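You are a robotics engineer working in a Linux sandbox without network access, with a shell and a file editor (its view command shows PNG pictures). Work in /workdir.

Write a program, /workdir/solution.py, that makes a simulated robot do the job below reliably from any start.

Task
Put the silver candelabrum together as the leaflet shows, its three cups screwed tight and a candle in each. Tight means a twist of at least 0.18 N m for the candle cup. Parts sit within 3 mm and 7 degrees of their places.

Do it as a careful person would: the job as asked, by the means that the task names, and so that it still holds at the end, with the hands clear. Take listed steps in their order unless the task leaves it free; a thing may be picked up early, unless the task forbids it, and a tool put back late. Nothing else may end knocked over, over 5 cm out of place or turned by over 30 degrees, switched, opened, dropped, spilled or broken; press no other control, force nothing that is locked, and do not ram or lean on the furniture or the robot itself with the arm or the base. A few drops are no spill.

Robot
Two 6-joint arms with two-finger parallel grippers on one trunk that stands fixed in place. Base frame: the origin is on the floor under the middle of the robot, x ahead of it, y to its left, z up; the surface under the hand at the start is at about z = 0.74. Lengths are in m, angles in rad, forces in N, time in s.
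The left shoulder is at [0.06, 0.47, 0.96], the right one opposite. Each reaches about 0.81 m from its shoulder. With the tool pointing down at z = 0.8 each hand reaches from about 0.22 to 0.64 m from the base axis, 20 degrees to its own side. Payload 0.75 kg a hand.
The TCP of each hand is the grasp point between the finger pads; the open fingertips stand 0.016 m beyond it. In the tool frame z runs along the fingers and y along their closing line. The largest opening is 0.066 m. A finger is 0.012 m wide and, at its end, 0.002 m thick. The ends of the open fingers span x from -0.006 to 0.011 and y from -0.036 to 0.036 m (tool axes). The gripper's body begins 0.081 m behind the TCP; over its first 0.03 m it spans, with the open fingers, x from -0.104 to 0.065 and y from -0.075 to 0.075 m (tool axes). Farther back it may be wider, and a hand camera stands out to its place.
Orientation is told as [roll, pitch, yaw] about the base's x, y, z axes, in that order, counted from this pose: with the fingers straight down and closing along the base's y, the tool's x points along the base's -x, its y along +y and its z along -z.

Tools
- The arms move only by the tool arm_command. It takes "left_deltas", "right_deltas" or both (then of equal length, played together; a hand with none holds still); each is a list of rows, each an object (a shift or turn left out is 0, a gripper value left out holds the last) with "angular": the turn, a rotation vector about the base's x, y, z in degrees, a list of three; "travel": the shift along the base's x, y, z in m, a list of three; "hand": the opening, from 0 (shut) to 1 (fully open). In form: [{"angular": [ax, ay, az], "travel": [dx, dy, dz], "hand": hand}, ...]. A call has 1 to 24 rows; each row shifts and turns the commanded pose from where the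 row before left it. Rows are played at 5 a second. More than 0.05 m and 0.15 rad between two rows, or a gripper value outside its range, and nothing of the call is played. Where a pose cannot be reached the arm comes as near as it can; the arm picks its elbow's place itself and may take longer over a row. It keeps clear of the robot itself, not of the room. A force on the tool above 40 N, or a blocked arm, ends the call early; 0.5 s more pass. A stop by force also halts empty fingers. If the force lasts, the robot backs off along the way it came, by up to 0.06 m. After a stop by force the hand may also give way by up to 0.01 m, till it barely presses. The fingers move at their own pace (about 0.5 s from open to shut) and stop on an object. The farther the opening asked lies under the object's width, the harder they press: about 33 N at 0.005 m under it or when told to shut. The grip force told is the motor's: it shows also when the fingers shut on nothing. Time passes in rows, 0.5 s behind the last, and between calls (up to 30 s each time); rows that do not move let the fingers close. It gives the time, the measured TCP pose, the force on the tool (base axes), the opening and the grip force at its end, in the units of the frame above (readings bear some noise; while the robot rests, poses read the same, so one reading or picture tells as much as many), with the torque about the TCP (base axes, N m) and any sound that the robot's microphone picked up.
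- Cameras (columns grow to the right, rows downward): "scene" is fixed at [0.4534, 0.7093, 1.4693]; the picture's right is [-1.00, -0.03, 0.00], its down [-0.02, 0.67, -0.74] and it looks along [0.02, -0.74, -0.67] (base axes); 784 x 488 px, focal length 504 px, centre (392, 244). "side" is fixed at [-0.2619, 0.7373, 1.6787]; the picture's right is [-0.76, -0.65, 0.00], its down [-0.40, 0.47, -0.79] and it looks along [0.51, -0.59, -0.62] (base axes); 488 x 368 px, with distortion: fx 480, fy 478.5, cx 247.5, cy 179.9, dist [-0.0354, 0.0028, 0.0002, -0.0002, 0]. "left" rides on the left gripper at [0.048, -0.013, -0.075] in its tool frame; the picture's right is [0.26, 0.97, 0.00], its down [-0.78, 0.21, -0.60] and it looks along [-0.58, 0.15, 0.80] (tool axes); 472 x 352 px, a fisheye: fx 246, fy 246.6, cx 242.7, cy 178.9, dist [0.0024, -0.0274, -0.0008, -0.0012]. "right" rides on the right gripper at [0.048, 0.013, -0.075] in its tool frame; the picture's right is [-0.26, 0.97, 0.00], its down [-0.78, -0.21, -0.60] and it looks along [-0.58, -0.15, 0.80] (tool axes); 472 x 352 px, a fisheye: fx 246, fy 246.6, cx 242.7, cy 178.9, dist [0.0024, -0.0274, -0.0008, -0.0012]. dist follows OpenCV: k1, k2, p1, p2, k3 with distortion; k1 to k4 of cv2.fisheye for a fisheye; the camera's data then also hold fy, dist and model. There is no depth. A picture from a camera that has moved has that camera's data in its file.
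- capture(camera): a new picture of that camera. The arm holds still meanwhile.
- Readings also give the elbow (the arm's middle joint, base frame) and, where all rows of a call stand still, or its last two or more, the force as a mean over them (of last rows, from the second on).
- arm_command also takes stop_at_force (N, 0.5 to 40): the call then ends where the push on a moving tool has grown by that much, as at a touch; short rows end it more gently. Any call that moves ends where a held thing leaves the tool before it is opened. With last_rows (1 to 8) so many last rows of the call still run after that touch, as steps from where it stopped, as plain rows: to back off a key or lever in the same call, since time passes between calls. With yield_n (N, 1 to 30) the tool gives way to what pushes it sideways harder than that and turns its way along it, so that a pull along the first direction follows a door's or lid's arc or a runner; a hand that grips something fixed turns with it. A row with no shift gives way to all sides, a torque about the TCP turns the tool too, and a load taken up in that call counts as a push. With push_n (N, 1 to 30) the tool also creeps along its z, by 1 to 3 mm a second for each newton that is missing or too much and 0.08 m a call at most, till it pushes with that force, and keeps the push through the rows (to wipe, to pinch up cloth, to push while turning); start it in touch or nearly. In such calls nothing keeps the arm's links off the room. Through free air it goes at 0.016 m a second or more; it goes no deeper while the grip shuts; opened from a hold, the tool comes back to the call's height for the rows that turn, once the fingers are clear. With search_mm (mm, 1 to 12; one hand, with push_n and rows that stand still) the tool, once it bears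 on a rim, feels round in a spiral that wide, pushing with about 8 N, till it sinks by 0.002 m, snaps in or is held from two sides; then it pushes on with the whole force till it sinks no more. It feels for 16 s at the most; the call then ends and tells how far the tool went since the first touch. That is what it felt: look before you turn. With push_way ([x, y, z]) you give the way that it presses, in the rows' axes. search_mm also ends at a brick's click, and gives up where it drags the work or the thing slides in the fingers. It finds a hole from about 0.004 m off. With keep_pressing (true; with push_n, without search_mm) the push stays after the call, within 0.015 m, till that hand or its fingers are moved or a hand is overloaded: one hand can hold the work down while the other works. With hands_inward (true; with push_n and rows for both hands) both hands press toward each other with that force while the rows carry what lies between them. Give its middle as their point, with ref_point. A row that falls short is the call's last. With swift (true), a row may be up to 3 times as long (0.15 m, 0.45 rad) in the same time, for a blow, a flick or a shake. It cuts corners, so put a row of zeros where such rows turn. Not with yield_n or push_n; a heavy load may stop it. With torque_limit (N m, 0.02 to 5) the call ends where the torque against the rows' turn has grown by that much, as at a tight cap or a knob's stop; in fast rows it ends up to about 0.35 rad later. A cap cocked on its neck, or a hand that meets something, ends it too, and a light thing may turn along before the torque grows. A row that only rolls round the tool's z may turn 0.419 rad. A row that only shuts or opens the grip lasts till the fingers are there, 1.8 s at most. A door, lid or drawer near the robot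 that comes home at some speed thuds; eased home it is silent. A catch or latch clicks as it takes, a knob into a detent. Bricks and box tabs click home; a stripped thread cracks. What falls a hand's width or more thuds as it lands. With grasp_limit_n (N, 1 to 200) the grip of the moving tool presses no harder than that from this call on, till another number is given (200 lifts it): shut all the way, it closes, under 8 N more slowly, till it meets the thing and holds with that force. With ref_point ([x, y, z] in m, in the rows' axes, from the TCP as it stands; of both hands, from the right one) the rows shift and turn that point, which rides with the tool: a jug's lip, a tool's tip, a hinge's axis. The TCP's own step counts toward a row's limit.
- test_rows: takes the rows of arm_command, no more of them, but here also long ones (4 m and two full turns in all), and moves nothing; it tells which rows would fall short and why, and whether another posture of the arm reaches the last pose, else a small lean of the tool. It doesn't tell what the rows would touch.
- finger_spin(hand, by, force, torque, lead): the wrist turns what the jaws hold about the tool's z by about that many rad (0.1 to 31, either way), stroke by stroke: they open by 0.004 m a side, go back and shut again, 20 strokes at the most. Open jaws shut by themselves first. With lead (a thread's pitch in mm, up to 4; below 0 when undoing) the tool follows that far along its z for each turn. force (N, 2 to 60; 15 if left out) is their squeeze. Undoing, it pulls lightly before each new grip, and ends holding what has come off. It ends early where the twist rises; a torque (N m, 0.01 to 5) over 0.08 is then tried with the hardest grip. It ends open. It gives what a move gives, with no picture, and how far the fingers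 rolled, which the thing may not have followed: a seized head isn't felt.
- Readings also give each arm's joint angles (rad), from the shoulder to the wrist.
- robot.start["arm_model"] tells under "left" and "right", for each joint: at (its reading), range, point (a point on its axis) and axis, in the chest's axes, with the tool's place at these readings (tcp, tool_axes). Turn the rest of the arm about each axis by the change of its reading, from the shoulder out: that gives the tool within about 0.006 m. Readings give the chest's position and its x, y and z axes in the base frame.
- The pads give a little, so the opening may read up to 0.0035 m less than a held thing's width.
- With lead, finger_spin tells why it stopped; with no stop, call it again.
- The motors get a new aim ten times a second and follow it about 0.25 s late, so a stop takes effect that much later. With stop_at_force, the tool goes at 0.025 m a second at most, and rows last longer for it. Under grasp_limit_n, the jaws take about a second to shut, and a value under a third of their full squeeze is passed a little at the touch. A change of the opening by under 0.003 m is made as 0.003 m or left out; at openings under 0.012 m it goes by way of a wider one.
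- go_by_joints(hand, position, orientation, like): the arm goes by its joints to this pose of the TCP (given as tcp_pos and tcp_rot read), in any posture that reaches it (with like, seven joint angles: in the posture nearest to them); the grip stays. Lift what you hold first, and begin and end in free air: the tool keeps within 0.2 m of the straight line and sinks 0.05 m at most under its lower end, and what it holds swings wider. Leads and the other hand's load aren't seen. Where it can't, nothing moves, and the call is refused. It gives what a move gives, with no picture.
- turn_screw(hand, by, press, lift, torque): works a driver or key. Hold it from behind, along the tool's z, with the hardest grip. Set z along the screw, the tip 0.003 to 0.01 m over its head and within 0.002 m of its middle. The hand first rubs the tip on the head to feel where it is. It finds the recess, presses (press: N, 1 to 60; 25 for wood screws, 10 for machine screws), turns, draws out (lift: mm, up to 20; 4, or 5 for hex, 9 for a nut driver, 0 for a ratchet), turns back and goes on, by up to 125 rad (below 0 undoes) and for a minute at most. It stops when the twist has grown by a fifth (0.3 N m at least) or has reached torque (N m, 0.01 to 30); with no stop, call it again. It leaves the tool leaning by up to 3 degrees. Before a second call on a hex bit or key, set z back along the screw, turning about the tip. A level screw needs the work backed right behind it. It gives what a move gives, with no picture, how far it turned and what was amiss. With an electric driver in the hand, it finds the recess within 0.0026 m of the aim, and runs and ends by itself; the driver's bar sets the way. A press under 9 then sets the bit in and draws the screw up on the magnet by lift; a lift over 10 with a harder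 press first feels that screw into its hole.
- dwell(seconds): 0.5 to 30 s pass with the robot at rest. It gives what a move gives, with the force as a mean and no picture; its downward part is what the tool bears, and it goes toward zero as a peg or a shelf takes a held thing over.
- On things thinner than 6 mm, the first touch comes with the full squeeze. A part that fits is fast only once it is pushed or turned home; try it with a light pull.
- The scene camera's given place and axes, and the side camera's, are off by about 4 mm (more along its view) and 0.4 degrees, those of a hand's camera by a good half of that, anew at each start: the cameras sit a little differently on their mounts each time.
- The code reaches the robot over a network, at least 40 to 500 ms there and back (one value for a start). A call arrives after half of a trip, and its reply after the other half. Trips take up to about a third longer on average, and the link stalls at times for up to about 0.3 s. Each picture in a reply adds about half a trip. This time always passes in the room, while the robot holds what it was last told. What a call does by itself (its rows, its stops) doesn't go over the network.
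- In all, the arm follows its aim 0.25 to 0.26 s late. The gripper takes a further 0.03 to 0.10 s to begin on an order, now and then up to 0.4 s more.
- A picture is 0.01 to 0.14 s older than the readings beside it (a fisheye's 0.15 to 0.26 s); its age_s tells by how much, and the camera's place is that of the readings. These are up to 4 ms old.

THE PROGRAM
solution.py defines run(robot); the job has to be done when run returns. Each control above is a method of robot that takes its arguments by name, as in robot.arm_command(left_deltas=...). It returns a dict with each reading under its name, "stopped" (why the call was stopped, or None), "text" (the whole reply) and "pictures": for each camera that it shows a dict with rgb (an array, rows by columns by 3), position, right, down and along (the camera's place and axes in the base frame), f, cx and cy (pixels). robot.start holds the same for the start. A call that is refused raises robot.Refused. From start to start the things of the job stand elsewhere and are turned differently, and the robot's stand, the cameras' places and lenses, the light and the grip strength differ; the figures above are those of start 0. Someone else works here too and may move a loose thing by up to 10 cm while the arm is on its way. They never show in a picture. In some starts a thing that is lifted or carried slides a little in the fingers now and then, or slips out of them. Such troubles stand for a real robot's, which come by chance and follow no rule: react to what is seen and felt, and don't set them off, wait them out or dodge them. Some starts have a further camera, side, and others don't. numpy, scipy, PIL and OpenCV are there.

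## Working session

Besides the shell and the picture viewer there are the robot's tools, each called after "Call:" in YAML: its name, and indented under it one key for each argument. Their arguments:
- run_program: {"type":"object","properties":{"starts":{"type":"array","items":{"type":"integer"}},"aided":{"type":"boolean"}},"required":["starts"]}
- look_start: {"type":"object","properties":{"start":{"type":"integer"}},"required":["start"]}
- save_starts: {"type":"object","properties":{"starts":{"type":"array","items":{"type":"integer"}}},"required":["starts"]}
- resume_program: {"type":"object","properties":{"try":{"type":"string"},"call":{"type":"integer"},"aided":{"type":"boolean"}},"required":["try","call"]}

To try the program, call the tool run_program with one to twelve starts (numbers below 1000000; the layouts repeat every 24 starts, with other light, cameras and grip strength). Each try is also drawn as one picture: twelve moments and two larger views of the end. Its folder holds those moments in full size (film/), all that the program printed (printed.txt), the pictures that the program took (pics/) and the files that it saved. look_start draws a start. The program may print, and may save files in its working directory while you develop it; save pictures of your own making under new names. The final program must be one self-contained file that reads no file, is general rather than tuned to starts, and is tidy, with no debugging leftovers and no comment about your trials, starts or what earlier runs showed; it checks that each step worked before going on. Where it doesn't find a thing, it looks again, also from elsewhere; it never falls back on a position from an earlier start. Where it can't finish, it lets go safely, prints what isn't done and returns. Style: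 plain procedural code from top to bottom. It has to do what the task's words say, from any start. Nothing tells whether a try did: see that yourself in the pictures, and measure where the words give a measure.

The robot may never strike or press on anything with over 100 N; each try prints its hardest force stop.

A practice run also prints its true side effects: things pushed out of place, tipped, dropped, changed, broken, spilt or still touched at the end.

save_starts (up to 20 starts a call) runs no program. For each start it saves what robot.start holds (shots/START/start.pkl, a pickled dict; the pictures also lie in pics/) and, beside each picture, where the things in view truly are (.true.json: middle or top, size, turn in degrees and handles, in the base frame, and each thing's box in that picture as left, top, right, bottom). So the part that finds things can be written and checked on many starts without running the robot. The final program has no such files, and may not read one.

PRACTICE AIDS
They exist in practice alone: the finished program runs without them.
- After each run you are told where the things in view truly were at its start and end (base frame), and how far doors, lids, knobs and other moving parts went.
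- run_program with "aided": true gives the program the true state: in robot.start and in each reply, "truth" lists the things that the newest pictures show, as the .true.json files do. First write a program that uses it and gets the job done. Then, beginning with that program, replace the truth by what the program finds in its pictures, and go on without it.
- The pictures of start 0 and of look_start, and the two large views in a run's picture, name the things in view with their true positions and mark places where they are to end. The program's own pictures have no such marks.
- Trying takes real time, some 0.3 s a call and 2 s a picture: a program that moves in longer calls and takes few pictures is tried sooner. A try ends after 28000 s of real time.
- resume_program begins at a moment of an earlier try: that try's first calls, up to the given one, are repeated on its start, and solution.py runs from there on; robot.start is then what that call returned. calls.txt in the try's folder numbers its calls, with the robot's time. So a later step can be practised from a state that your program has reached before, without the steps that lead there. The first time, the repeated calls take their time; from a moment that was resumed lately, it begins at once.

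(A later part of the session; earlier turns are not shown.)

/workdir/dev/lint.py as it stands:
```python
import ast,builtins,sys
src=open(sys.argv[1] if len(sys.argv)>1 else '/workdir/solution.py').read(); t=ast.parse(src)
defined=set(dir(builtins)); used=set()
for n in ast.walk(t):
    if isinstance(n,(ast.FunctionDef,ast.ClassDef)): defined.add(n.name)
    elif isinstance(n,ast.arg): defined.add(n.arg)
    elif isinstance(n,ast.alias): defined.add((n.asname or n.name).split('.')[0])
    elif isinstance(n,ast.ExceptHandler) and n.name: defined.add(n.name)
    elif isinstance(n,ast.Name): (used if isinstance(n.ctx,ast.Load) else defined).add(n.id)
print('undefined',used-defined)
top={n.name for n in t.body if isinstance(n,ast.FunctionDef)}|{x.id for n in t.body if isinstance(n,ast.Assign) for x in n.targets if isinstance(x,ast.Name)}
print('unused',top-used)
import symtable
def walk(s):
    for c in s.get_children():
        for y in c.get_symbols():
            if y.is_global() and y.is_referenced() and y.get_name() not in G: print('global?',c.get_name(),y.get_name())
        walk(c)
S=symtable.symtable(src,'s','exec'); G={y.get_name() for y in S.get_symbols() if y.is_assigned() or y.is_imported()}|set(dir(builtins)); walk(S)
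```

View /workdir/v/a.png

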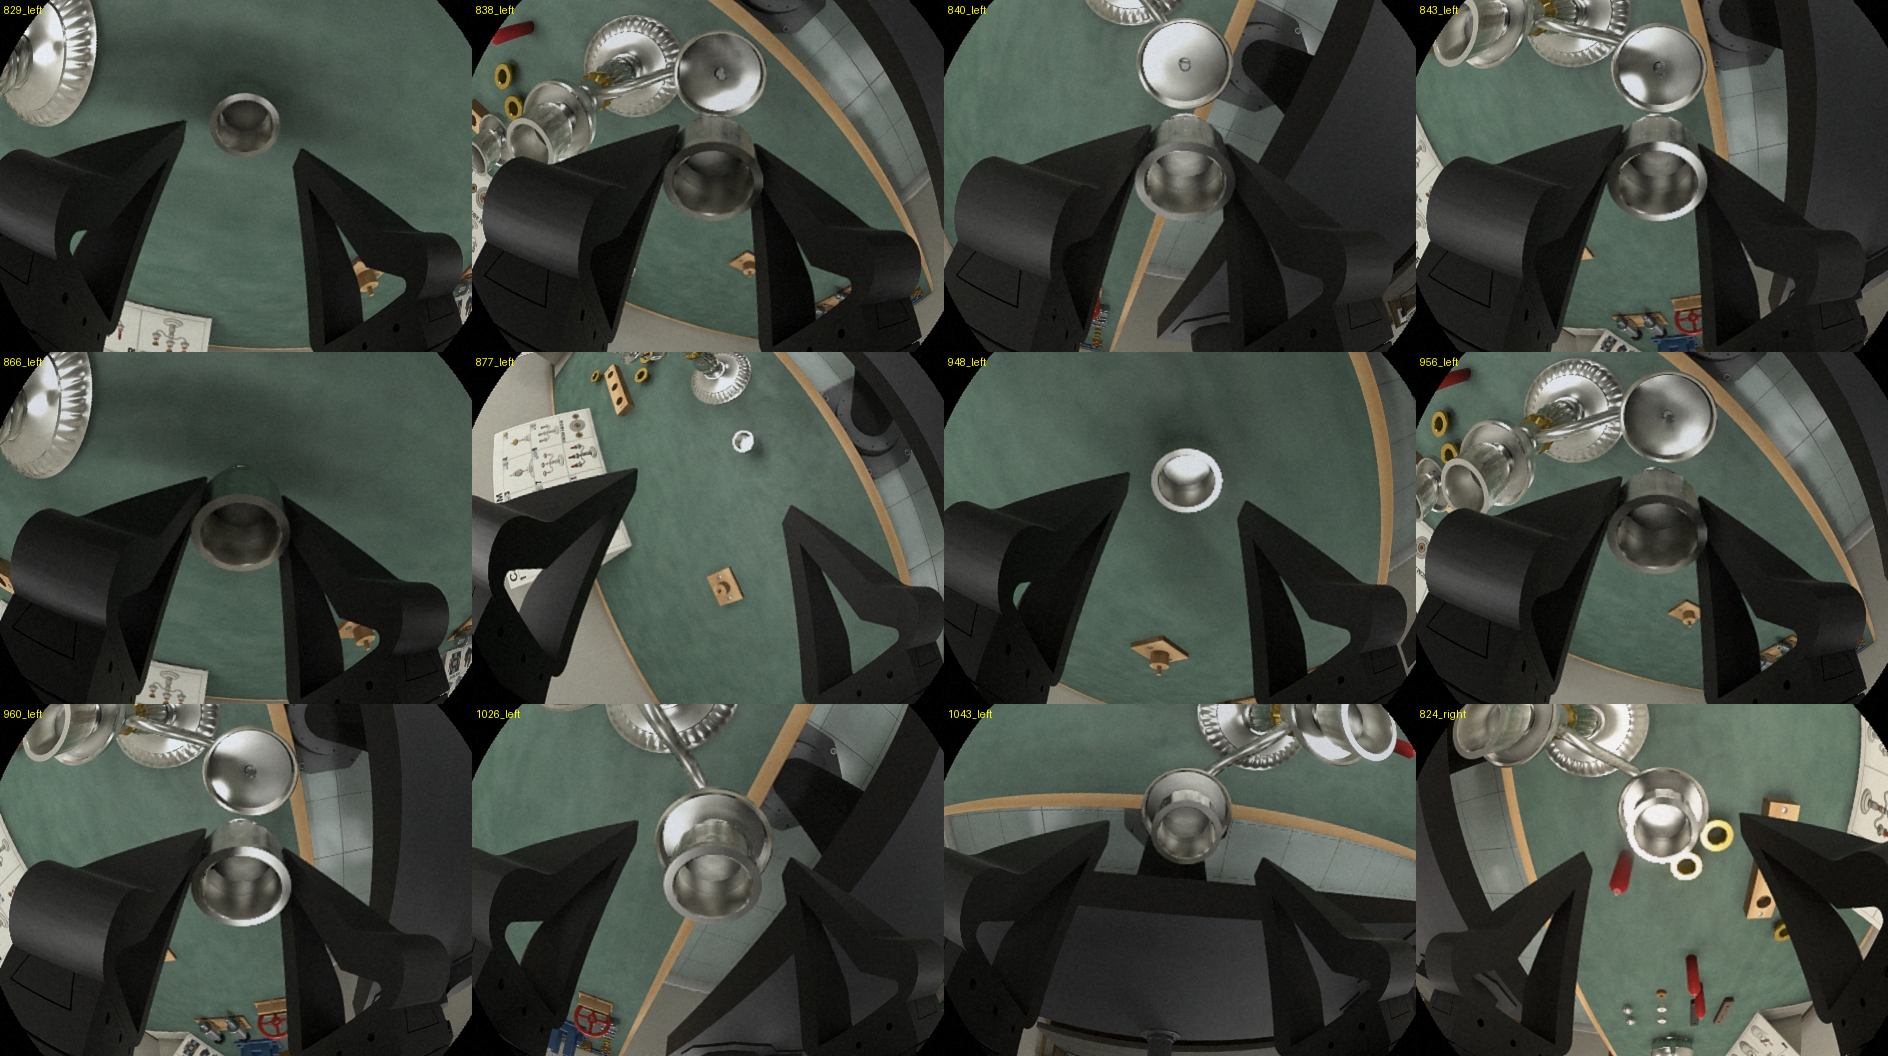

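Call:
run_program:
  starts: [123,125,127,130,131,132]

```text
start 123: the program ran to its end; ended at 1691 s after 970 calls; force stops 0; side effects: none; picture: runs/035_start123/film.png
truly, at the start (base frame, m): candelabrum foot middle [0.442, 0.041, 0.822], turned 8.0 degrees; reel collar middle [0.611, 0.033, 0.748], turned 125.0 degrees; fluted stem middle [0.335, 0.156, 0.764], turned -141.0 degrees; gilt knop middle [0.328, 0.011, 0.749], turned -47.0 degrees; silver branch middle [0.589, 0.224, 0.753], turned -113.0 degrees; plain riser middle [0.342, 0.418, 0.753], turned -151.0 degrees; drip pan middle [0.537, -0.403, 0.745], turned -121.0 degrees; gilt nozzle middle [0.44, -0.076, 0.751], turned 4.0 degrees; red candle middle [0.591, -0.138, 0.779], turned 60.0 degrees; drip pan middle [0.488, -0.237, 0.745], turned -88.0 degrees; gilt nozzle middle [0.412, -0.16, 0.751], turned -152.0 degrees; red candle middle [0.619, -0.026, 0.779], turned 26.0 degrees; drip pan middle [0.357, -0.418, 0.745], turned -134.0 degrees; gilt nozzle middle [0.58, -0.196, 0.751], turned -92.0 degrees; red candle middle [0.392, -0.335, 0.779], turned -50.0 degrees; candle cup middle [0.648, -0.098, 0.758], turned 134.0 degrees
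truly, at the end (base frame, m): candelabrum foot middle [0.399, -0.073, 0.822], turned -148.0 degrees; reel collar middle [0.399, -0.073, 0.774], turned -108.0 degrees; fluted stem middle [0.399, -0.073, 0.806], turned -164.0 degrees; gilt knop middle [0.399, -0.074, 0.839], turned -160.0 degrees; silver branch middle [0.4, -0.074, 0.856], turned -62.0 degrees; plain riser middle [0.4, -0.074, 0.879], turned 129.0 degrees; drip pan middle [0.4, -0.074, 0.897], turned 34.0 degrees; gilt nozzle middle [0.448, -0.161, 0.903], turned 138.0 degrees; red candle middle [0.4, -0.072, 0.946], turned -135.0 degrees; drip pan middle [0.352, 0.014, 0.875], turned -83.0 degrees; gilt nozzle middle [0.351, 0.015, 0.903], turned 178.0 degrees; red candle middle [0.448, -0.161, 0.924], turned 71.0 degrees; drip pan middle [0.448, -0.161, 0.875], turned -67.0 degrees; gilt nozzle middle [0.4, -0.073, 0.925], turned -30.0 degrees; red candle middle [0.351, 0.015, 0.924], turned -170.0 degrees; candle cup middle [0.352, 0.015, 0.89], turned 58.0 degrees
Mounted: collar on socket 0
Mounted: stem on socket 0
Mounted: knop on socket 0
Mounted: branch on socket 0
Mounted: riser on socket 0
Mounted: pan on socket 0
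Mounted: pan on socket 1
Mounted: pan on socket 2
Tight: cup on socket 0, twist read 0.32 N m
Mounted: cup on socket 0
Tight: cup on socket 1, twist read 0.48 N m
Mounted: cup on socket 1
Tight: cup on socket 2, twist read 0.38 N m
Mounted: cup on socket 2
Mounted: nozzle on socket 0
Mounted: nozzle on socket 1
Mounted: nozzle on socket 2
Mounted: candle on socket 0
Mounted: candle on socket 1
Mounted: candle on socket 2

start 125: the program ran to its end; ended at 2098 s after 1032 calls; force stops 0; side effects: none; picture: runs/035_start125/film.png
truly, at the start (base frame, m): candelabrum foot middle [0.493, 0.052, 0.822], turned 87.0 degrees; reel collar middle [0.582, 0.169, 0.748], turned -36.0 degrees; fluted stem middle [0.61, 0.072, 0.764], turned -1.0 degrees; gilt knop middle [0.503, 0.218, 0.749], turned 179.0 degrees; silver branch middle [0.52, 0.319, 0.753], turned -157.0 degrees; plain riser middle [0.357, 0.096, 0.753], turned 8.0 degrees; drip pan middle [0.338, -0.2, 0.745], turned 100.0 degrees; gilt nozzle middle [0.41, -0.164, 0.751], turned -81.0 degrees; red candle middle [0.378, -0.055, 0.779], turned -8.0 degrees; drip pan middle [0.482, -0.239, 0.745], turned -97.0 degrees; gilt nozzle middle [0.312, 0.035, 0.751], turned 51.0 degrees; red candle middle [0.382, -0.009, 0.779], turned 26.0 degrees; drip pan middle [0.567, -0.122, 0.745], turned 31.0 degrees; gilt nozzle middle [0.678, -0.191, 0.751], turned 178.0 degrees; red candle middle [0.758, -0.219, 0.779], turned 47.0 degrees; candle cup middle [0.444, -0.068, 0.758], turned 20.0 degrees
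truly, at the end (base frame, m): candelabrum foot middle [0.366, -0.056, 0.822], turned 80.0 degrees; reel collar middle [0.366, -0.057, 0.774], turned -145.0 degrees; fluted stem middle [0.366, -0.057, 0.806], turned -86.0 degrees; gilt knop middle [0.366, -0.057, 0.839], turned 47.0 degrees; silver branch middle [0.367, -0.056, 0.856], turned 127.0 degrees; plain riser middle [0.366, -0.056, 0.879], turned 59.0 degrees; drip pan middle [0.428, -0.136, 0.875], turned -27.0 degrees; gilt nozzle middle [0.367, -0.056, 0.925], turned -168.0 degrees; red candle middle [0.426, -0.136, 0.924], turned 143.0 degrees; drip pan middle [0.366, -0.057, 0.897], turned 105.0 degrees; gilt nozzle middle [0.427, -0.136, 0.903], turned 139.0 degrees; red candle middle [0.366, -0.056, 0.946], turned 104.0 degrees; drip pan middle [0.306, 0.022, 0.875], turned -32.0 degrees; gilt nozzle middle [0.305, 0.023, 0.903], turned 163.0 degrees; red candle middle [0.305, 0.023, 0.924], turned 31.0 degrees; candle cup middle [0.306, 0.023, 0.89], turned -125.0 degrees
Mounted: collar on socket 0
Mounted: stem on socket 0
Mounted: knop on socket 0
Mounted: branch on socket 0
Mounted: riser on socket 0
Mounted: pan on socket 0
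Mounted: pan on socket 1
Mounted: pan on socket 2
Tight: cup on socket 0, twist read 0.32 N m
Mounted: cup on socket 0
Tight: cup on socket 1, twist read 0.30 N m
Mounted: cup on socket 1
Tight: cup on socket 2, twist read 0.42 N m
Mounted: cup on socket 2
Mounted: nozzle on socket 0
Mounted: nozzle on socket 1
Mounted: nozzle on socket 2
Mounted: candle on socket 0
Mounted: candle on socket 1
Starting over: the place for the candle isn't where it was
Mounted: candle on socket 2

start 127: the program crashed; ended at 531 s after 253 calls; force stops 0; side effects: none; picture: runs/035_start127/film.png
truly, at the start (base frame, m): candelabrum foot middle [0.406, 0.159, 0.822], turned -179.0 degrees; reel collar middle [0.361, 0.273, 0.748], turned -110.0 degrees; fluted stem middle [0.428, 0.372, 0.764], turned -80.0 degrees; gilt knop middle [0.51, 0.411, 0.749], turned -110.0 degrees; silver branch middle [0.668, 0.282, 0.753], turned -84.0 degrees; plain riser middle [0.559, 0.132, 0.753], turned -104.0 degrees; drip pan middle [0.354, -0.292, 0.745], turned -93.0 degrees; gilt nozzle middle [0.684, -0.314, 0.751], turned -114.0 degrees; red candle middle [0.471, -0.23, 0.779], turned -36.0 degrees; drip pan middle [0.302, -0.147, 0.745], turned -90.0 degrees; gilt nozzle middle [0.633, -0.049, 0.751], turned 121.0 degrees; red candle middle [0.54, -0.105, 0.779], turned -160.0 degrees; drip pan middle [0.458, -0.085, 0.745], turned -5.0 degrees; gilt nozzle middle [0.387, -0.197, 0.751], turned -177.0 degrees; red candle middle [0.522, -0.219, 0.779], turned 125.0 degrees; candle cup middle [0.533, -0.041, 0.758], turned -116.0 degrees
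truly, at the end (base frame, m): candelabrum foot middle [0.358, -0.056, 0.822], turned -178.0 degrees; reel collar middle [0.361, 0.273, 0.748], turned -110.0 degrees; fluted stem middle [0.428, 0.372, 0.764], turned -80.0 degrees; gilt knop middle [0.51, 0.411, 0.749], turned -110.0 degrees; silver branch middle [0.626, 0.294, 0.753], turned -88.0 degrees; plain riser middle [0.559, 0.132, 0.753], turned -104.0 degrees; drip pan middle [0.354, -0.292, 0.745], turned -93.0 degrees; gilt nozzle middle [0.684, -0.314, 0.751], turned -114.0 degrees; red candle middle [0.471, -0.23, 0.779], turned -36.0 degrees; drip pan middle [0.542, -0.462, 0.745], turned -31.0 degrees; gilt nozzle middle [0.633, -0.049, 0.751], turned 121.0 degrees; red candle middle [0.54, -0.105, 0.779], turned -160.0 degrees; drip pan middle [0.45, -0.321, 0.745], turned 24.0 degrees; gilt nozzle middle [0.434, -0.225, 0.751], turned -179.0 degrees; red candle middle [0.522, -0.219, 0.779], turned 125.0 degrees; candle cup middle [0.533, -0.041, 0.758], turned -116.0 degrees
Starting over: the nozzle isn't where it was
Traceback (most recent call last):
  File "solution.py", line 2184, in run
    assemble()
    ~~~~~~~~^^
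  File "solution.py", line 2141, in assemble
    lay_out(kind)
    ~~~~~~~^^^^^^
  File "solution.py", line 2128, in lay_out
    move_part(*move)
    ~~~~~~~~~^^^^^^^
  File "solution.py", line 1683, in move_part
    slide(part, plan)
    ~~~~~^^^^^^^^^^^^
  File "solution.py", line 1674, in slide
    views = look_at(arm, part["p"] + UP * height(kind) / 2, np.r_[world_now(), posts(part) + [0, 0, 0.06, 0, 0]])
                                          ~~~~~~^^^^^^
  File "solution.py", line 419, in height
    return section(kind)[:, 1].max()
           ~~~~~~~^^^^^^
  File "solution.py", line 415, in section
    return np.array(SECTION[kind], float) / 1000
                    ~~~~~~~^^^^^^
KeyError: 'branch'

start 130: the program ran to its end; ended at 1790 s after 961 calls; force stops 0; side effects: none; picture: runs/035_start130/film.png
truly, at the start (base frame, m): candelabrum foot middle [0.488, 0.082, 0.822], turned 6.0 degrees; reel collar middle [0.561, 0.187, 0.748], turned 93.0 degrees; fluted stem middle [0.319, 0.055, 0.764], turned 143.0 degrees; gilt knop middle [0.363, 0.186, 0.749], turned 145.0 degrees; silver branch middle [0.597, 0.3, 0.753], turned -24.0 degrees; plain riser middle [0.627, -0.049, 0.753], turned -173.0 degrees; drip pan middle [0.425, -0.05, 0.745], turned -131.0 degrees; gilt nozzle middle [0.457, -0.38, 0.751], turned -89.0 degrees; red candle middle [0.712, -0.356, 0.779], turned 96.0 degrees; drip pan middle [0.502, -0.14, 0.745], turned -131.0 degrees; gilt nozzle middle [0.638, -0.11, 0.751], turned -132.0 degrees; red candle middle [0.704, -0.251, 0.779], turned 24.0 degrees; drip pan middle [0.398, -0.179, 0.745], turned 178.0 degrees; gilt nozzle middle [0.515, -0.234, 0.751], turned 4.0 degrees; red candle middle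 [0.432, -0.311, 0.779], turned 49.0 degrees; candle cup middle [0.318, -0.148, 0.758], turned -53.0 degrees
truly, at the end (base frame, m): candelabrum foot middle [0.372, -0.061, 0.822], turned -14.0 degrees; reel collar middle [0.372, -0.061, 0.774], turned 26.0 degrees; fluted stem middle [0.372, -0.061, 0.806], turned 48.0 degrees; gilt knop middle [0.373, -0.061, 0.839], turned 28.0 degrees; silver branch middle [0.372, -0.061, 0.856], turned -44.0 degrees; plain riser middle [0.372, -0.061, 0.879], turned -99.0 degrees; drip pan middle [0.372, -0.061, 0.897], turned -5.0 degrees; gilt nozzle middle [0.372, -0.061, 0.925], turned -175.0 degrees; red candle middle [0.372, -0.061, 0.946], turned 83.0 degrees; drip pan middle [0.445, -0.129, 0.875], turned -123.0 degrees; gilt nozzle middle [0.3, 0.007, 0.903], turned -146.0 degrees; red candle middle [0.3, 0.007, 0.924], turned -6.0 degrees; drip pan middle [0.3, 0.008, 0.875], turned 50.0 degrees; gilt nozzle middle [0.444, -0.13, 0.903], turned -42.0 degrees; red candle middle [0.444, -0.131, 0.924], turned -176.0 degrees; candle cup middle [0.445, -0.13, 0.89], turned -42.0 degrees
Mounted: collar on socket 0
Mounted: stem on socket 0
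Mounted: knop on socket 0
Mounted: branch on socket 0
Mounted: riser on socket 0
Mounted: pan on socket 0
Mounted: pan on socket 1
Mounted: pan on socket 2
Tight: cup on socket 0, twist read 0.31 N m
Mounted: cup on socket 0
Tight: cup on socket 1, twist read 0.40 N m
Mounted: cup on socket 1
Tight: cup on socket 2, twist read 0.35 N m
Mounted: cup on socket 2
Mounted: nozzle on socket 0
Mounted: nozzle on socket 1
Mounted: nozzle on socket 2
Mounted: candle on socket 0
Mounted: candle on socket 1
Mounted: candle on socket 2

start 131: the program ran to its end; ended at 7069 s after 3345 calls; force stops 1, the hardest at 46 N; side effects: mill table1 tipped; mill table1 was pushed out of place; picture: runs/035_start131/film.png
truly, at the start (base frame, m): candelabrum foot middle [0.386, -0.041, 0.822], turned 109.0 degrees; reel collar middle [0.364, 0.205, 0.748], turned -127.0 degrees; fluted stem middle [0.542, 0.066, 0.764], turned 166.0 degrees; gilt knop middle [0.323, 0.092, 0.749], turned -177.0 degrees; silver branch middle [0.542, 0.268, 0.753], turned -122.0 degrees; plain riser middle [0.34, 0.353, 0.753], turned -155.0 degrees; drip pan middle [0.51, -0.23, 0.745], turned 57.0 degrees; gilt nozzle middle [0.309, -0.423, 0.751], turned -127.0 degrees; red candle middle [0.715, -0.336, 0.779], turned -65.0 degrees; drip pan middle [0.306, -0.342, 0.745], turned 10.0 degrees; gilt nozzle middle [0.515, -0.329, 0.751], turned -6.0 degrees; red candle middle [0.525, -0.489, 0.779], turned -115.0 degrees; drip pan middle [0.331, -0.54, 0.745], turned 48.0 degrees; gilt nozzle middle [0.418, -0.22, 0.751], turned -156.0 degrees; red candle middle [0.636, -0.223, 0.779], turned -13.0 degrees; candle cup middle [0.518, -0.142, 0.758], turned -179.0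 degrees
truly, at the end (base frame, m): candelabrum foot middle [0.361, -0.066, 0.822], turned 107.0 degrees; reel collar middle [0.361, -0.066, 0.774], turned -68.0 degrees; fluted stem middle [0.361, -0.066, 0.806], turned 117.0 degrees; gilt knop middle [0.361, -0.067, 0.839], turned -121.0 degrees; silver branch middle [0.361, -0.067, 0.856], turned 141.0 degrees; plain riser middle [0.361, -0.067, 0.879], turned 58.0 degrees; drip pan middle [0.284, -0.004, 0.875], turned -13.0 degrees; gilt nozzle middle [0.309, -0.423, 0.751], turned -127.0 degrees; red candle middle [0.715, -0.336, 0.779], turned -65.0 degrees; drip pan middle [0.361, -0.067, 0.897], turned -70.0 degrees; gilt nozzle middle [0.515, -0.329, 0.751], turned -6.0 degrees; red candle middle [0.525, -0.489, 0.779], turned -115.0 degrees; drip pan middle [0.439, -0.13, 0.875], turned -94.0 degrees; gilt nozzle middle [0.418, -0.22, 0.751], turned -156.0 degrees; red candle middle [0.636, -0.223, 0.779], turned -13.0 degrees; candle cup middle [0.361, -0.066, 0.912], turned 125.0 degrees
Mounted: collar on socket 0
Mounted: stem on socket 0
Mounted: knop on socket 0
Mounted: branch on socket 0
Mounted: riser on socket 0
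Mounted: pan on socket 0
Mounted: pan on socket 1
Starting over: stopped in row 7 (right hand): the held thing left the tool; the commanded pose is now the measured one
Mounted: pan on socket 2
Starting over: stopped in row 6 (right hand): the held thing left the tool; the commanded pose is now the measured one
Tight: cup on socket 0, twist read 0.30 N m
Mounted: cup on socket 0
Tight: cup on socket 1, twist read 0.47 N m
Mounted: cup on socket 1
Starting over: a cup is missing or out of reach
Starting over: stopped in row 5 (left hand): the force on the tool passed its limit at 46 N (the readings are from after the stop); the commanded pose is now the measured one
Starting over: a cup is missing or out of reach
Starting over: a cup is missing or out of reach
Starting over: a cup is missing or out of reach
Starting over: the fingers didn't get the cup
Starting over: a cup is missing or out of reach
Starting over: a cup is missing or out of reach
Starting over: a cup is missing or out of reach
Starting over: a cup is missing or out of reach
Starting over: a cup is missing or out of reach
Starting over: a cup is missing or out of reach
Starting over: a cup is missing or out of reach
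Starting over: a cup is missing or out of reach
Not mounted: ['cup', 'nozzle', 'nozzle', 'nozzle', 'candle', 'candle', 'candle'] - cups not tight: 1

start 132: the program ran to its end; ended at 2017 s after 1090 calls; force stops 0; side effects: none; picture: runs/035_start132/film.png
truly, at the start (base frame, m): candelabrum foot middle [0.562, 0.117, 0.822], turned 7.0 degrees; reel collar middle [0.364, 0.027, 0.748], turned -178.0 degrees; fluted stem middle [0.533, 0.486, 0.764], turned 4.0 degrees; gilt knop middle [0.573, 0.237, 0.749], turned -63.0 degrees; silver branch middle [0.558, 0.266, 0.753], turned -6.0 degrees; plain riser middle [0.455, -0.008, 0.753], turned -41.0 degrees; drip pan middle [0.351, -0.28, 0.745], turned -82.0 degrees; gilt nozzle middle [0.407, 0.16, 0.751], turned -127.0 degrees; red candle middle [0.552, -0.026, 0.779], turned -152.0 degrees; drip pan middle [0.297, -0.176, 0.745], turned -157.0 degrees; gilt nozzle middle [0.391, -0.036, 0.751], turned 68.0 degrees; red candle middle [0.459, -0.312, 0.779], turned -166.0 degrees; drip pan middle [0.462, -0.208, 0.745], turned 94.0 degrees; gilt nozzle middle [0.644, -0.044, 0.751], turned 36.0 degrees; red candle middle [0.63, -0.21, 0.779], turned 33.0 degrees; candle cup middle [0.663, -0.131, 0.758], turned -167.0 degrees
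truly, at the end (base frame, m): candelabrum foot middle [0.385, -0.093, 0.822], turned 6.0 degrees; reel collar middle [0.385, -0.093, 0.774], turned 144.0 degrees; fluted stem middle [0.385, -0.093, 0.806], turned 4.0 degrees; gilt knop middle [0.385, -0.093, 0.839], turned 151.0 degrees; silver branch middle [0.385, -0.093, 0.856], turned -40.0 degrees; plain riser middle [0.385, -0.093, 0.879], turned -97.0 degrees; drip pan middle [0.385, -0.093, 0.897], turned 87.0 degrees; gilt nozzle middle [0.309, -0.028, 0.903], turned -50.0 degrees; red candle middle [0.385, -0.092, 0.946], turned -151.0 degrees; drip pan middle [0.462, -0.159, 0.875], turned 12.0 degrees; gilt nozzle middle [0.461, -0.158, 0.903], turned 22.0 degrees; red candle middle [0.309, -0.028, 0.924], turned 119.0 degrees; drip pan middle [0.309, -0.029, 0.875], turned -164.0 degrees; gilt nozzle middle [0.385, -0.092, 0.925], turned -38.0 degrees; red candle middle [0.461, -0.159, 0.924], turned 138.0 degrees; candle cup middle [0.461, -0.158, 0.89], turned -23.0 degrees
Mounted: collar on socket 0
Mounted: stem on socket 0
Mounted: knop on socket 0
Starting over: the fingers cover the branch's bore
Mounted: branch on socket 0
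Mounted: riser on socket 0
Mounted: pan on socket 0
Mounted: pan on socket 1
Mounted: pan on socket 2
Tight: cup on socket 0, twist read 0.31 N m
Mounted: cup on socket 0
Tight: cup on socket 1, twist read 0.38 N m
Mounted: cup on socket 1
Tight: cup on socket 2, twist read 0.30 N m
Mounted: cup on socket 2
Mounted: nozzle on socket 0
Mounted: nozzle on socket 1
Mounted: nozzle on socket 2
Mounted: candle on socket 0
Mounted: candle on socket 1
Mounted: candle on socket 2
```

```bash
cd /workdir && sed -n 395,470p solution.py && sed -n 1600,1700p solution.py
```

```text
    "riser": [(11.7, 0), (12.2, 2), (8.8, 5), (8.8, 21), (12.2, 24), (11.7, 26), (3.4, 26), (3.4, 0)],
    "pan": [(22, 0), (26, 3), (26.5, 10), (24.3, 10), (23, 3), (3.4, 2), (3.4, 0)],
    "cup": [(11.5, 0), (11.5, 2), (8, 6), (14, 11), (16.8, 19), (17.3, 36), (13.7, 36), (13.2, 15), (3, 13), (3, 0)],
    "nozzle": [(12.3, 0), (12.3, 16), (19.6, 16), (20, 19), (19.6, 22), (11.7, 22), (10.8, 20.5), (10.8, 0)],
    "candle": [(9.3, 0), (10.1, 16), (10.1, 42), (10.1, 67), (4, 78), (0, 78), (0, 0)],
    "hub": [(12.5, -9), (12.5, 9), (3.4, 9), (3.4, -9)],
    "rod": [(3, 0), (3, 29.2), (2.2, 30), (0, 30), (0, 0)],
    "seat": [(4, 0), (12, 12), (12, 13), (3, 13), (3, 24.5), (0, 24.5), (0, 0)],
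}
# The corners of each section that show as sharp rings.
RINGS = {"foot": (1, 5), "collar": (0, 5, 6, 7), "stem": (0, 8, 9, 10), "knop": (0, 4, 5, 6), "riser": (0, 5, 6, 7),
         "pan": (0, 2, 3, 5), "cup": (0, 5, 6), "nozzle": (0, 4, 5), "candle": (0,), "hub": (0, 1), "rod": (2,), "seat": (2,)}
SLENDER = ("rod", "seat", "candle")
TUBE = np.array([(13, 2), (18, 2.9), (25, 3.5), (33, 2.3), (40, -0.8), (48, -6.2), (55.6, -12.8), (62.5, -18), (70, -21.6),
                 (78, -22.9), (86.3, -21.2), (93.3, -16.3), (98.2, -9), (100, -1)]) / 1000
TUBE_RADIUS = 0.0045
SPAN = 0.1


def section(kind):
    return np.array(SECTION[kind], float) / 1000


def height(kind):
    return section(kind)[:, 1].max()


def radius(kind):
    return section(kind)[:, 0].max()


@functools.cache
def solid(kind):
    """The section drawn at four pixels to the mm, a little thinned."""
    image = np.zeros((800, 280), np.uint8)
    cv2.fillPoly(image, [np.round(section(kind) * 4000 + [0, 60]).astype(np.int32)], 1)
    return cv2.erode(image, np.ones((5, 5), np.uint8)).astype(np.float32)


def unhidden(kind, points, eye):
    reach = np.linspace(0.0015, 2.2 * radius(kind) + 0.5 * height(kind), 40)
    rays = points[:, None] + reach[:, None] * unit(eye - points)[:, None]
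    pixels = np.stack([np.hypot(rays[..., 0], rays[..., 1]), rays[..., 2] + 0.015], -1) * 4000
    return sample(solid(kind), pixels).max(1) < 0.5


def round_edges(kind, eye, flanks):
    """Points, tangents and outward directions of the edges that a turned part shows to an eye, in its own axes."""
    corners = section(kind)
    found = []
    for index in RINGS[kind]:
        r, z = corners[index]
        if not flanks and z < corners[RINGS[kind], 1].max() - 0.009 and kind != "foot":
            continue
        angles = np.linspace(0, 2 * np.pi, int(np.clip(r * 2400, 12, 64)), endpoint=False)
        out = np.stack([np.cos(angles), np.sin(angles), 0 * angles], 1)
        outer = kind == "foot" or index <= np.argmax(corners[:, 1])
        found.append((r * out + z * UP, np.cross(UP, out), out if outer else -out))
    last = np.argmax(corners[:, 1]) if flanks else 0
    for (r0, z0), (r1, z1) in zip(corners[:last], corners[1:last + 1]):
        length = np.hypot(r1 - r0, z1 - z0)
        count = int(length / 0.0025) + 1
        along = (np.arange(count) + 0.5) / count
        r, z = r0 + along * (r1 - r0), z0 + along * (z1 - z0)
        cosine = (r + (r1 - r0) / (z1 - z0 + 1e-9) * (eye[2] - z)) / (np.hypot(eye[0], eye[1]) + 1e-9)
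        seen = np.abs(cosine) < 0.95
        for side in (1, -1):
            angles = np.arctan2(eye[1], eye[0]) + side * np.arccos(cosine[seen])
            out = np.stack([np.cos(angles), np.sin(angles), 0 * angles], 1)
            found.append((r[seen, None] * out + z[seen, None] * UP, ((r1 - r0) * out + (z1 - z0) * UP) / length, out))
    points, tangents, outward = (np.concatenate(column) for column in zip(*found))
    seen = unhidden(kind, points, eye)
    return points[seen], tangents[seen], outward[seen]


def branch_edges(eye, flanks):
    (p, axes), share = locate(views, kind, (model["p"] + offset, model["axes"]), shifts_within([0.01, 0.01, 0]),
                              *resting_freedom(model))
    if share < 0.52 * plain(part):
        doubt(part["p"], "the " + part["kind"] + " isn't where it was")
        return part
    if kind != "pan":
        return dict(part, p=p - offset, axes=axes)
    if share < 0.45 and bore_contrast(views[0], p + UP * height(kind)) > 2 * bore_contrast(views[0], p + UP * 0.002):
        axes = DOWN
    state["corrected"] = [pan for pan in state["corrected"] if not overlap(pan, part)]
    if axes[2, 2] * part["axes"][2, 2] < 0:
        state["corrected"].append(settled(kind, p, axes))
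        raise RuntimeError("the pan is the other way up")
    return dict(part, p=p + UP * (part["p"] - model["p"]))


def seize(part, plan):
    """Close the fingers on a part on the table. Returns the grasp as it really is."""
    arm, kind, width = plan["arm"], part["kind"], plan["grip"][3]
    state["tried"].append((part["p"], (arm, plan["grip"][0])))
    park(other(arm))
    travel(arm, joints_for(arm, plan["p"] + UP * plan["rise"], plan["axes"], 0.03), plan["open"], world_now())
    seen = ways_up(still_there(arm, part))[plan["way"]]
    pick = grasp(seen, arm, plan["grip"])
    pinch = pick["held"]["p"] + GRIP[kind][0] * pick["held"]["axes"][:, 2]
    come_down(arm, pinch, pick["p"] + pick["axes"] @ pinch, pick["axes"], 0.0008)
    p, axes = tool(arm)
    pick["held"]["p"] += ((pick["p"] + pick["axes"] @ pinch - p) @ axes - pinch) * [1, 0, 1]
    state["open"] = pick["open"]
    gripped = set_fingers(arm, 0, 14 if kind == "candle" else 200)
    if not max(width - 0.0075, 0.0012) < gripped < width + 0.003:
        raise RuntimeError("the fingers didn't get the " + kind)
    return dict(pick, width=gripped, source=(seen["p"], seen["axes"]))


def take(part, plan):
    """Lift a part off the table; the branch goes higher, since its arms may swing."""
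    pick = seize(part, plan)
    state.update(holding=pick, loose=[other_part for other_part in state["loose"] if other_part is not part])
    rise_to(pick["arm"], tool(pick["arm"])[0][2] + pick["rise"] + 0.06 * (part["kind"] == "branch"), rest=2)
    check_grip(pick)
    return pick


def let_go(pick):
    state["holding"] = None
    set_fingers(pick["arm"], pick["open"], 200)


def set_down(pick, p, axes):
    """Stand or lay the held part on the table. Returns the part at its new place."""
    arm, held, kind = pick["arm"], pick["held"], pick["held"]["kind"]
    above = holding(held, p + UP * pick["rise"], axes)
    travel(arm, joints_for(arm, *above, 0.03), pick["width"], world_now(), held)
    check_hold(pick, [take_view(arm)])
    come_down(arm, held["p"], p + UP * 0.003, holding(held, p, axes)[1], 0.002)
    ease_to(arm, held["p"], p - UP * 0.0015, 0.003, learn=False)
    part = settled(kind, carried(arm, held["p"]), axes)
    let_go(pick)
    rise_to(arm, above[0][2], rest=2)
    return part


def slide(part, plan):
    """Slide a part over the mat and look where it has got to."""
    arm, kind = plan["arm"], part["kind"]
    pick = seize(part, plan)
    if not glide(arm, *plan["end"], 0.007, learn=False):
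        raise RuntimeError("the " + kind + " can't be slid")
    follow(arm, [read_joints(arm)], learn=False)
    moved = as_held(arm, pick["held"])
    part.update(settled(kind, moved["p"], moved["axes"]))
    let_go(pick)
    rise_to(arm, tool(arm)[0][2] + pick["rise"])
    views = look_at(arm, part["p"] + UP * height(kind) / 2, np.r_[world_now(), posts(part) + [0, 0, 0.06, 0, 0]])
    (p, axes), share = locate(views, kind, (part["p"], part["axes"]), shifts_within([0.03, 0.03, 0]), *resting_freedom(part))
    if share < 0.52 * PLAIN[kind]:
        raise RuntimeError("the " + kind + " isn't where it was slid to")
    part.update(p=spot(p, part["p"][2]), axes=axes)


def move_part(part, plan):
    if "end" in plan:
        slide(part, plan)
    else:
        pick = take(part, plan)
        state["loose"].append(set_down(pick, *plan["rest"]))


# ---------------------------------------------------------------- mounting

# Where a part is tried round a mouth: along the camera's line of sight first, where the mouth's place is least sure.
TAPS = 0.0016 * np.array([(0, 0), (1, 0), (-1, 0), (0.5, 0.9), (0.5, -0.9), (-0.5, 0.9), (-0.5, -0.9), (2, 0), (-2, 0)])


def beneath(kind, index):
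    """The piece that a part is aimed at, and where it should be."""
    base = state["sockets"][index]
    if kind in ORDER[:5]:
        return "rod", base + UP * (ROD_TOP - height("rod"))
    if kind == "pan" and index:
```

View /workdir/runs/035_start131/film.png

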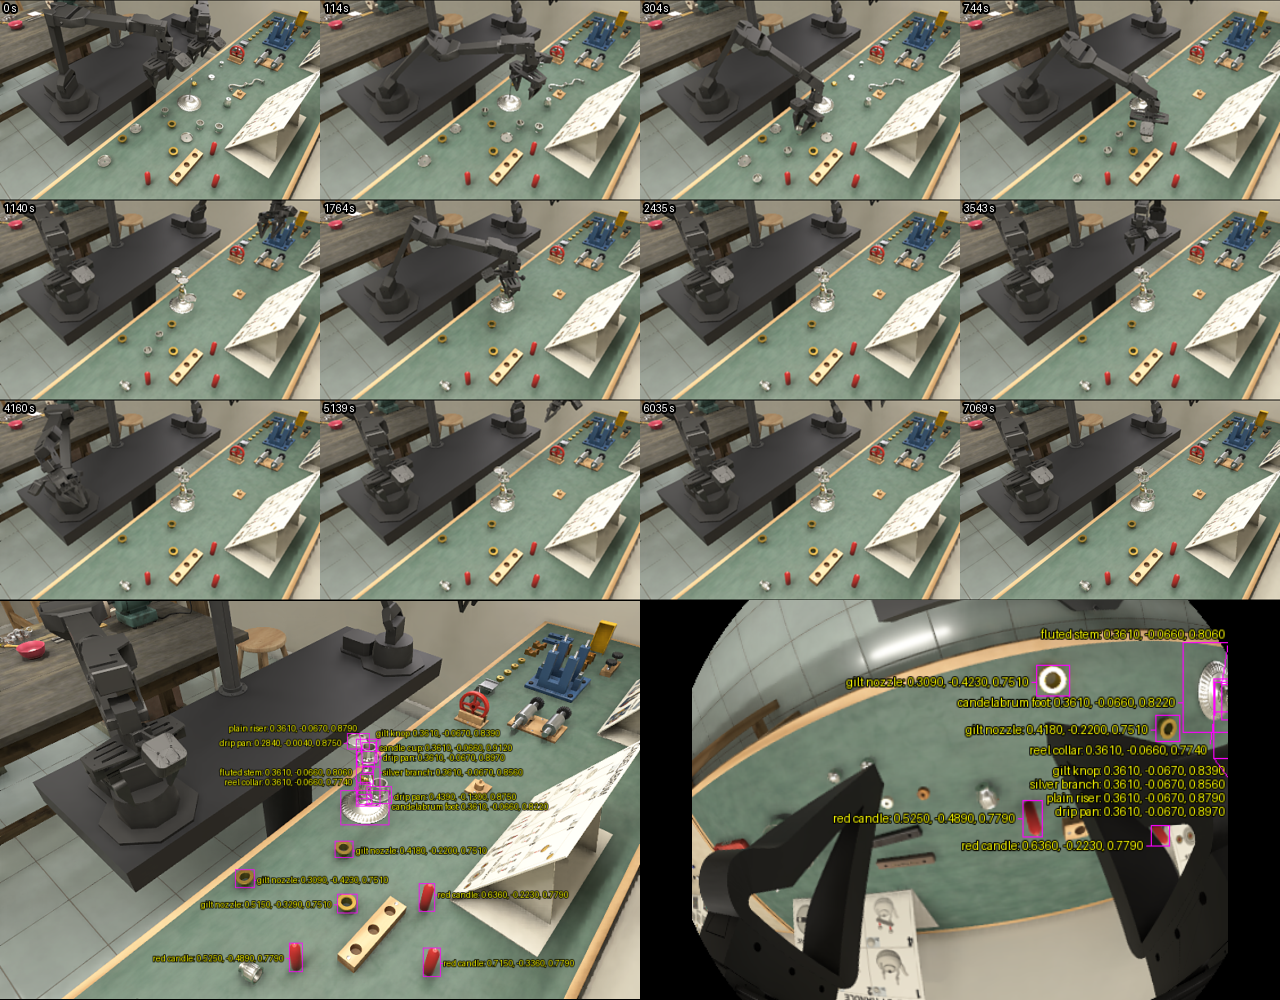

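```bash
cd /workdir && wc -l dev/src/*.py && grep -n "^def \|^# ---" solution.py | tr '\n' ' ' | sed 's/def //g' | fold -w 220
```

```text
    50 dev/src/a_head.py
    75 dev/src/b_kin.py
   198 dev/src/c_move.py
    65 dev/src/d_see.py
    35 dev/src/dev_log.py
   217 dev/src/e_shape.py
   135 dev/src/f_survey.py
   198 dev/src/g_find.py
   164 dev/src/h_room.py
   408 dev/src/i_plan.py
   555 dev/src/j_act.py
   164 dev/src/k_main.py
  2264 total
18:unit(v): 22:turn(vector): 26:turn_between(before, after): 30:rot_y(a): 35:rot_z(a): 40:spot(xy, z): 44:gap(a, b): 48:other(arm): 52:# ---------------------------------------------------------------- arm geometry 65:at
titude(azimuth, lean=0.0, roll=0.0): 70:bearing(arm, p): 74:links(arm, q): 82:forward(arm, q): 87:inverse(arm, p, axes): 102:true_pose(arm, q, error=None): 110:true_camera(arm, q, error=None): 116:joints_for(arm, p, axes
, slack=0.0): 127:# ---------------------------------------------------------------- moving 135:read_pose(arm): 140:read_joints(arm): 148:tool(arm): 152:opening(arm): 156:droop(arm, q): 165:rows_along(arm, aims): 171:com
mand(arm, rows, **options): 189:follow(arm, path, width=None, rest=0, learn=True): 213:eased(count): 219:joint_line(arm, start, goal, pace=0.036): 231:straight_line(arm, start, goal, pace=0.02): 241:glide(arm, p, axes, p
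ace=0.02, **options): 248:carried(arm, point, q=None): 254:trimmed(arm, q, point, target): 263:plumb(arm, point, target): 270:ease_to(arm, point, target, pace=0.004, **options): 274:line_up(arm, point, target, tolerance=
0.0004): 281:sinks(arm, point, place, least, aim): 287:come_down(arm, point, target, axes, tolerance): 300:roll(arm, angle, pace=0.41, **options): 306:set_fingers(arm, width, force=None): 312:take_over(arm): 322:# ------
---------------------------------------------------------- pictures 334:project(view, points): 344:sample(image, pixels): 351:blurred(view, sigma): 355:within_lens(view): 362:clear_of_fingers(view, width): 375:make_view(
arm, picture): 383:take_view(arm): 386:# ---------------------------------------------------------------- the parts' shapes 414:section(kind): 418:height(kind): 422:radius(kind): 427:solid(kind): 434:unhidden(kind, point
s, eye): 441:round_edges(kind, eye, flanks): 470:branch_edges(eye, flanks): 483:find_edges(view, points, tangents, outward, window): 505:outline(view, kind, p, axes, flanks): 510:visible_edges(view, kind, p, axes, flanks
): 516:contrasts(view): 525:edge_scores(views, kind, pose, shifts, flanks=False): 539:fit(views, kind, pose, freedom, slack=0.004, flanks=False): 577:loose(shift, spin=(0, 0, 0), axes=np.eye(3), about=np.zeros(3)): 584:s
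hifts_within(reach, axes=np.eye(3), step=0.001): 590:locate(views, kind, pose, shifts, freedom, flanks=False): 602:# ---------------------------------------------------------------- survey and calibration 614:parking(arm
): 618:survey_joints(arm, pose): 624:survey(arm, offset): 636:plane(centre, half, step, z): 642:learn_mat(arm, views): 653:tints(view, colours): 659:bare_mat(view): 664:grain(view, ground): 678:best_shift(patch, around):
 690:mat_matches(views, half, search, step=0.0015): 709:calibrate(views): 736:# ---------------------------------------------------------------- finding things 750:not_mat(view): 754:wax(view): 758:fuse(views, shows, ste
p, levels, reach): 776:surface(kind): 790:blanked(view, parts): 799:resting(kind, xy, heading, tilt): 805:stencil(kind, heading, tilt): 823:proposals(filled, kind, tilt): 844:best_views(views, p, count=4): 852:colour_fit
s(views, part): 861:upright(part): 865:middle(part): 870:plain(part): 875:resting_freedom(part): 885:refit(views, part, slack): 892:overlap(a, b): 897:choose(finds, wanted, least): 908:find_parts(views, wanted, least): 9
34:# ---------------------------------------------------------------- room to move 943:box(xs, ys, zs, step=0.016): 956:posts(part): 972:all_posts(parts): 976:map_room(views, parts): 1002:floor_room(spots): 1006:from_fix
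ed(points): 1011:from_posts(points, obstacles, limit=0.04): 1023:as_held(arm, held, q=None): 1029:in_tool(held): 1035:clearance(arm, postures, width, obstacles, held=None): 1055:raised(arm, q, rise): 1064:backed(arm, q, 
distance): 1071:route(arm, start, goal, width, obstacles, held=None): 1097:# ---------------------------------------------------------------- planning 1122:sockets(kind): 1126:socket_places(site, heading): 1132:set_socke
ts(site, heading): 1136:seated(kind, index): 1141:world_now(*without): 1146:world_then(kind, index, part): 1154:settled(kind, xy, axes): 1162:grips(part): 1189:strain(q): 1195:judge(arm, p, axes, width, obstacles, rise, 
limit=np.inf): 1207:grasp(part, arm, grip): 1219:ways_up(part): 1230:has_way(pick, obstacles): 1238:pickups(part, obstacles, choices=grips): 1253:holding(held, p, axes): 1259:placement(pick, p, axes, obstacles, rise, ext
ra=lambda heading, pose: 0.0): 1271:heading_cost(site, heading): 1280:mounting(pick, index, obstacles): 1298:direct(part, index, known): 1313:assignment(kind): 1326:free_spots(kind, arm, goal_arm, obstacles): 1342:rest_c
osts(kind, p, axes, obstacles): 1356:relay_at(part, index, picks, tilt, keep_clear): 1384:relay(part, index, keep_clear=NO_POSTS): 1398:blockers(part): 1410:next_relay(part, index, keep_clear=NO_POSTS, depth=3): 1423:fro
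m_lane(points, start, ends): 1430:choose_site(): 1446:sliding_grips(part): 1461:slide_ends(part): 1474:plan_slide(part): 1496:next_slide(part): 1505:# ---------------------------------------------------------------- gett
ing about and looking closely 1507:travel(arm, goal, width, obstacles, held=None): 1516:park(arm): 1521:rise_to(arm, z, **options): 1529:look_at(arm, place, obstacles): 1546:best_fit(views, kind, poses, freedom): 1554:ch
eck_grip(pick): 1559:check_hold(pick, views): 1578:# ---------------------------------------------------------------- taking and setting down 1580:doubt(place, complaint): 1587:bore_contrast(view, centre): 1594:still_the
re(arm, part): 1616:seize(part, plan): 1635:take(part, plan): 1644:let_go(pick): 1649:set_down(pick, p, axes): 1663:slide(part, plan): 1681:move_part(part, plan): 1689:# --------------------------------------------------
-------------- mounting 1695:beneath(kind, index): 1706:socket_seen(index, place): 1717:sight(pick, index, goal): 1750:put_on(pick, index, goal, mouth): 1775:slide_home(pick, index): 1797:find_heading(views): 1814:look_a
t_branch(arm): 1824:on_seat(views, kind, index): 1837:withdraw(pick, index): 1854:count_as_mounted(): 1860:mount(part, index, plan): 1887:# ---------------------------------------------------------------- screwing 1899:s
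nug(arm): 1914:grip_cup(arm): 1919:bear_down(arm, index): 1925:release_cup(arm, level): 1938:cup_between_fingers(arm, index, centre, proud): 1945:tighten(arm, index, centre, proud, briskly): 1980:screw_on(pick, index): 1
991:reach_for_cup(index): 2009:retighten(index): 2015:square_up(): 2035:# ---------------------------------------------------------------- the job 2037:places_left(): 2041:take_stock(views, foot, least): 2058:unsure_part
_mounted(views): 2065:look_around(): 2095:set_up_foot(): 2109:clear_site(): 2119:lay_out(kind): 2132:assemble(): 2150:free_hand(arm): 2161:make_safe(): 2173:run(robot): 
```

```bash
cd /workdir && sed -n 2056,2092p solution.py; cat dev/e22.py; cat dev/ex.sh; cat dev/final.sh; cat dev/ed.py
```

```text
def unsure_part_mounted(views):
    """Whether the part that was last put on its socket shows there, while the table doesn't plainly hold one too many."""
    kind, index = state["unsure"]
    on_table = sum(p["kind"] == kind and p["share"] > 0.78 * PLAIN[kind] for p in state["loose"])
    return on_table < sum(k == kind for k, _ in places_left()) and on_seat(best_views(views, seated(kind, index)["p"], 6), kind, index)


def look_around():
    """Survey the table and find the foot and the loose parts; what is missing is looked for again from elsewhere.

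    A part that was last put on its socket counts as mounted if it shows there, or if it is nowhere on the table.
    """
    views, missing = [], None
    tallest = max((seated(*place)["p"][2] + height(place[0]) for place in state["done"] + [state["unsure"]]
                   if place and place[0] != "branch"), default=0.0)
    for offset, least in (((0, 0, 0, 0, 0, 0), 0.7), ((-0.02, 0.04, 0.01, 15, 0, 0), 0.66), ((-0.01, 0.07, 0.02, -15, 0, 0), 0.62)):
        for arm in ARMS:
            views += survey(arm, np.array(offset) + [0, 0, max(tallest - 0.925, 0.0), 0, 0, 0])
        if not state["mat"]:
            for arm in ARMS:
                learn_mat(arm, [view for view in views if view["arm"] == arm])
            calibrate(views)
        for foot in find_parts(views, {"foot": 1}, least):
            missing = take_stock(views, foot, least)
            if state["unsure"] and unsure_part_mounted(views):
                count_as_mounted()
                missing = take_stock(views, foot, least)
        if missing == []:
            break
    if missing is None:
        raise RuntimeError("the foot isn't to be seen")
    if state["unsure"] and state["unsure"][0] in missing:
        count_as_mounted()
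    if "room" not in state:
        map_room(views, state["loose"] + [state["foot"]])
def main(robot):
    restore(robot, "024_start37", 906)
    state.pop("checked")
    look_at_branch("right")
    run_on(robot)
def run_on(robot):
    for _ in range(3):
        try:
            if _: make_safe(); look_around()
            if not state["done"]: set_up_foot()
            assemble()
            for arm in ARMS: park(arm)
            return
        except RuntimeError: note("MISHAP", traceback.format_exc())
cd /workdir; cat dev/src/[a-z]_*.py dev/src/dev_log.py "$@" > solution.py; python3 -m py_compile solution.py
#!/bin/bash
cd /workdir; cat dev/src/[a-z]_*.py | grep -v '# dev$' > solution.py; python3 -m py_compile solution.py; python3 dev/lint.py solution.py; wc -l solution.py
import re
def sub(f,a,b,n=1):
    p=f'/workdir/dev/src/{f}.py'; s=open(p).read(); assert s.count(a)>=1,(f,a); assert n!=1 or s.count(a)==1,(f,a,s.count(a)); open(p,'w').write(s.replace(a,b))
def subfun(f,name,b):
    p=f'/workdir/dev/src/{f}.py'; s=open(p).read()
    i=s.index('def %s('%name); j=re.search(r'\n\n\n|\Z',s[i:]).start()+i
    if not b.strip(): open(p,'w').write(s[:i]+s[j+3:]); return
    open(p,'w').write(s[:i]+b.strip('\n')+(s[j:] if j<len(s) else '\n'))
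```

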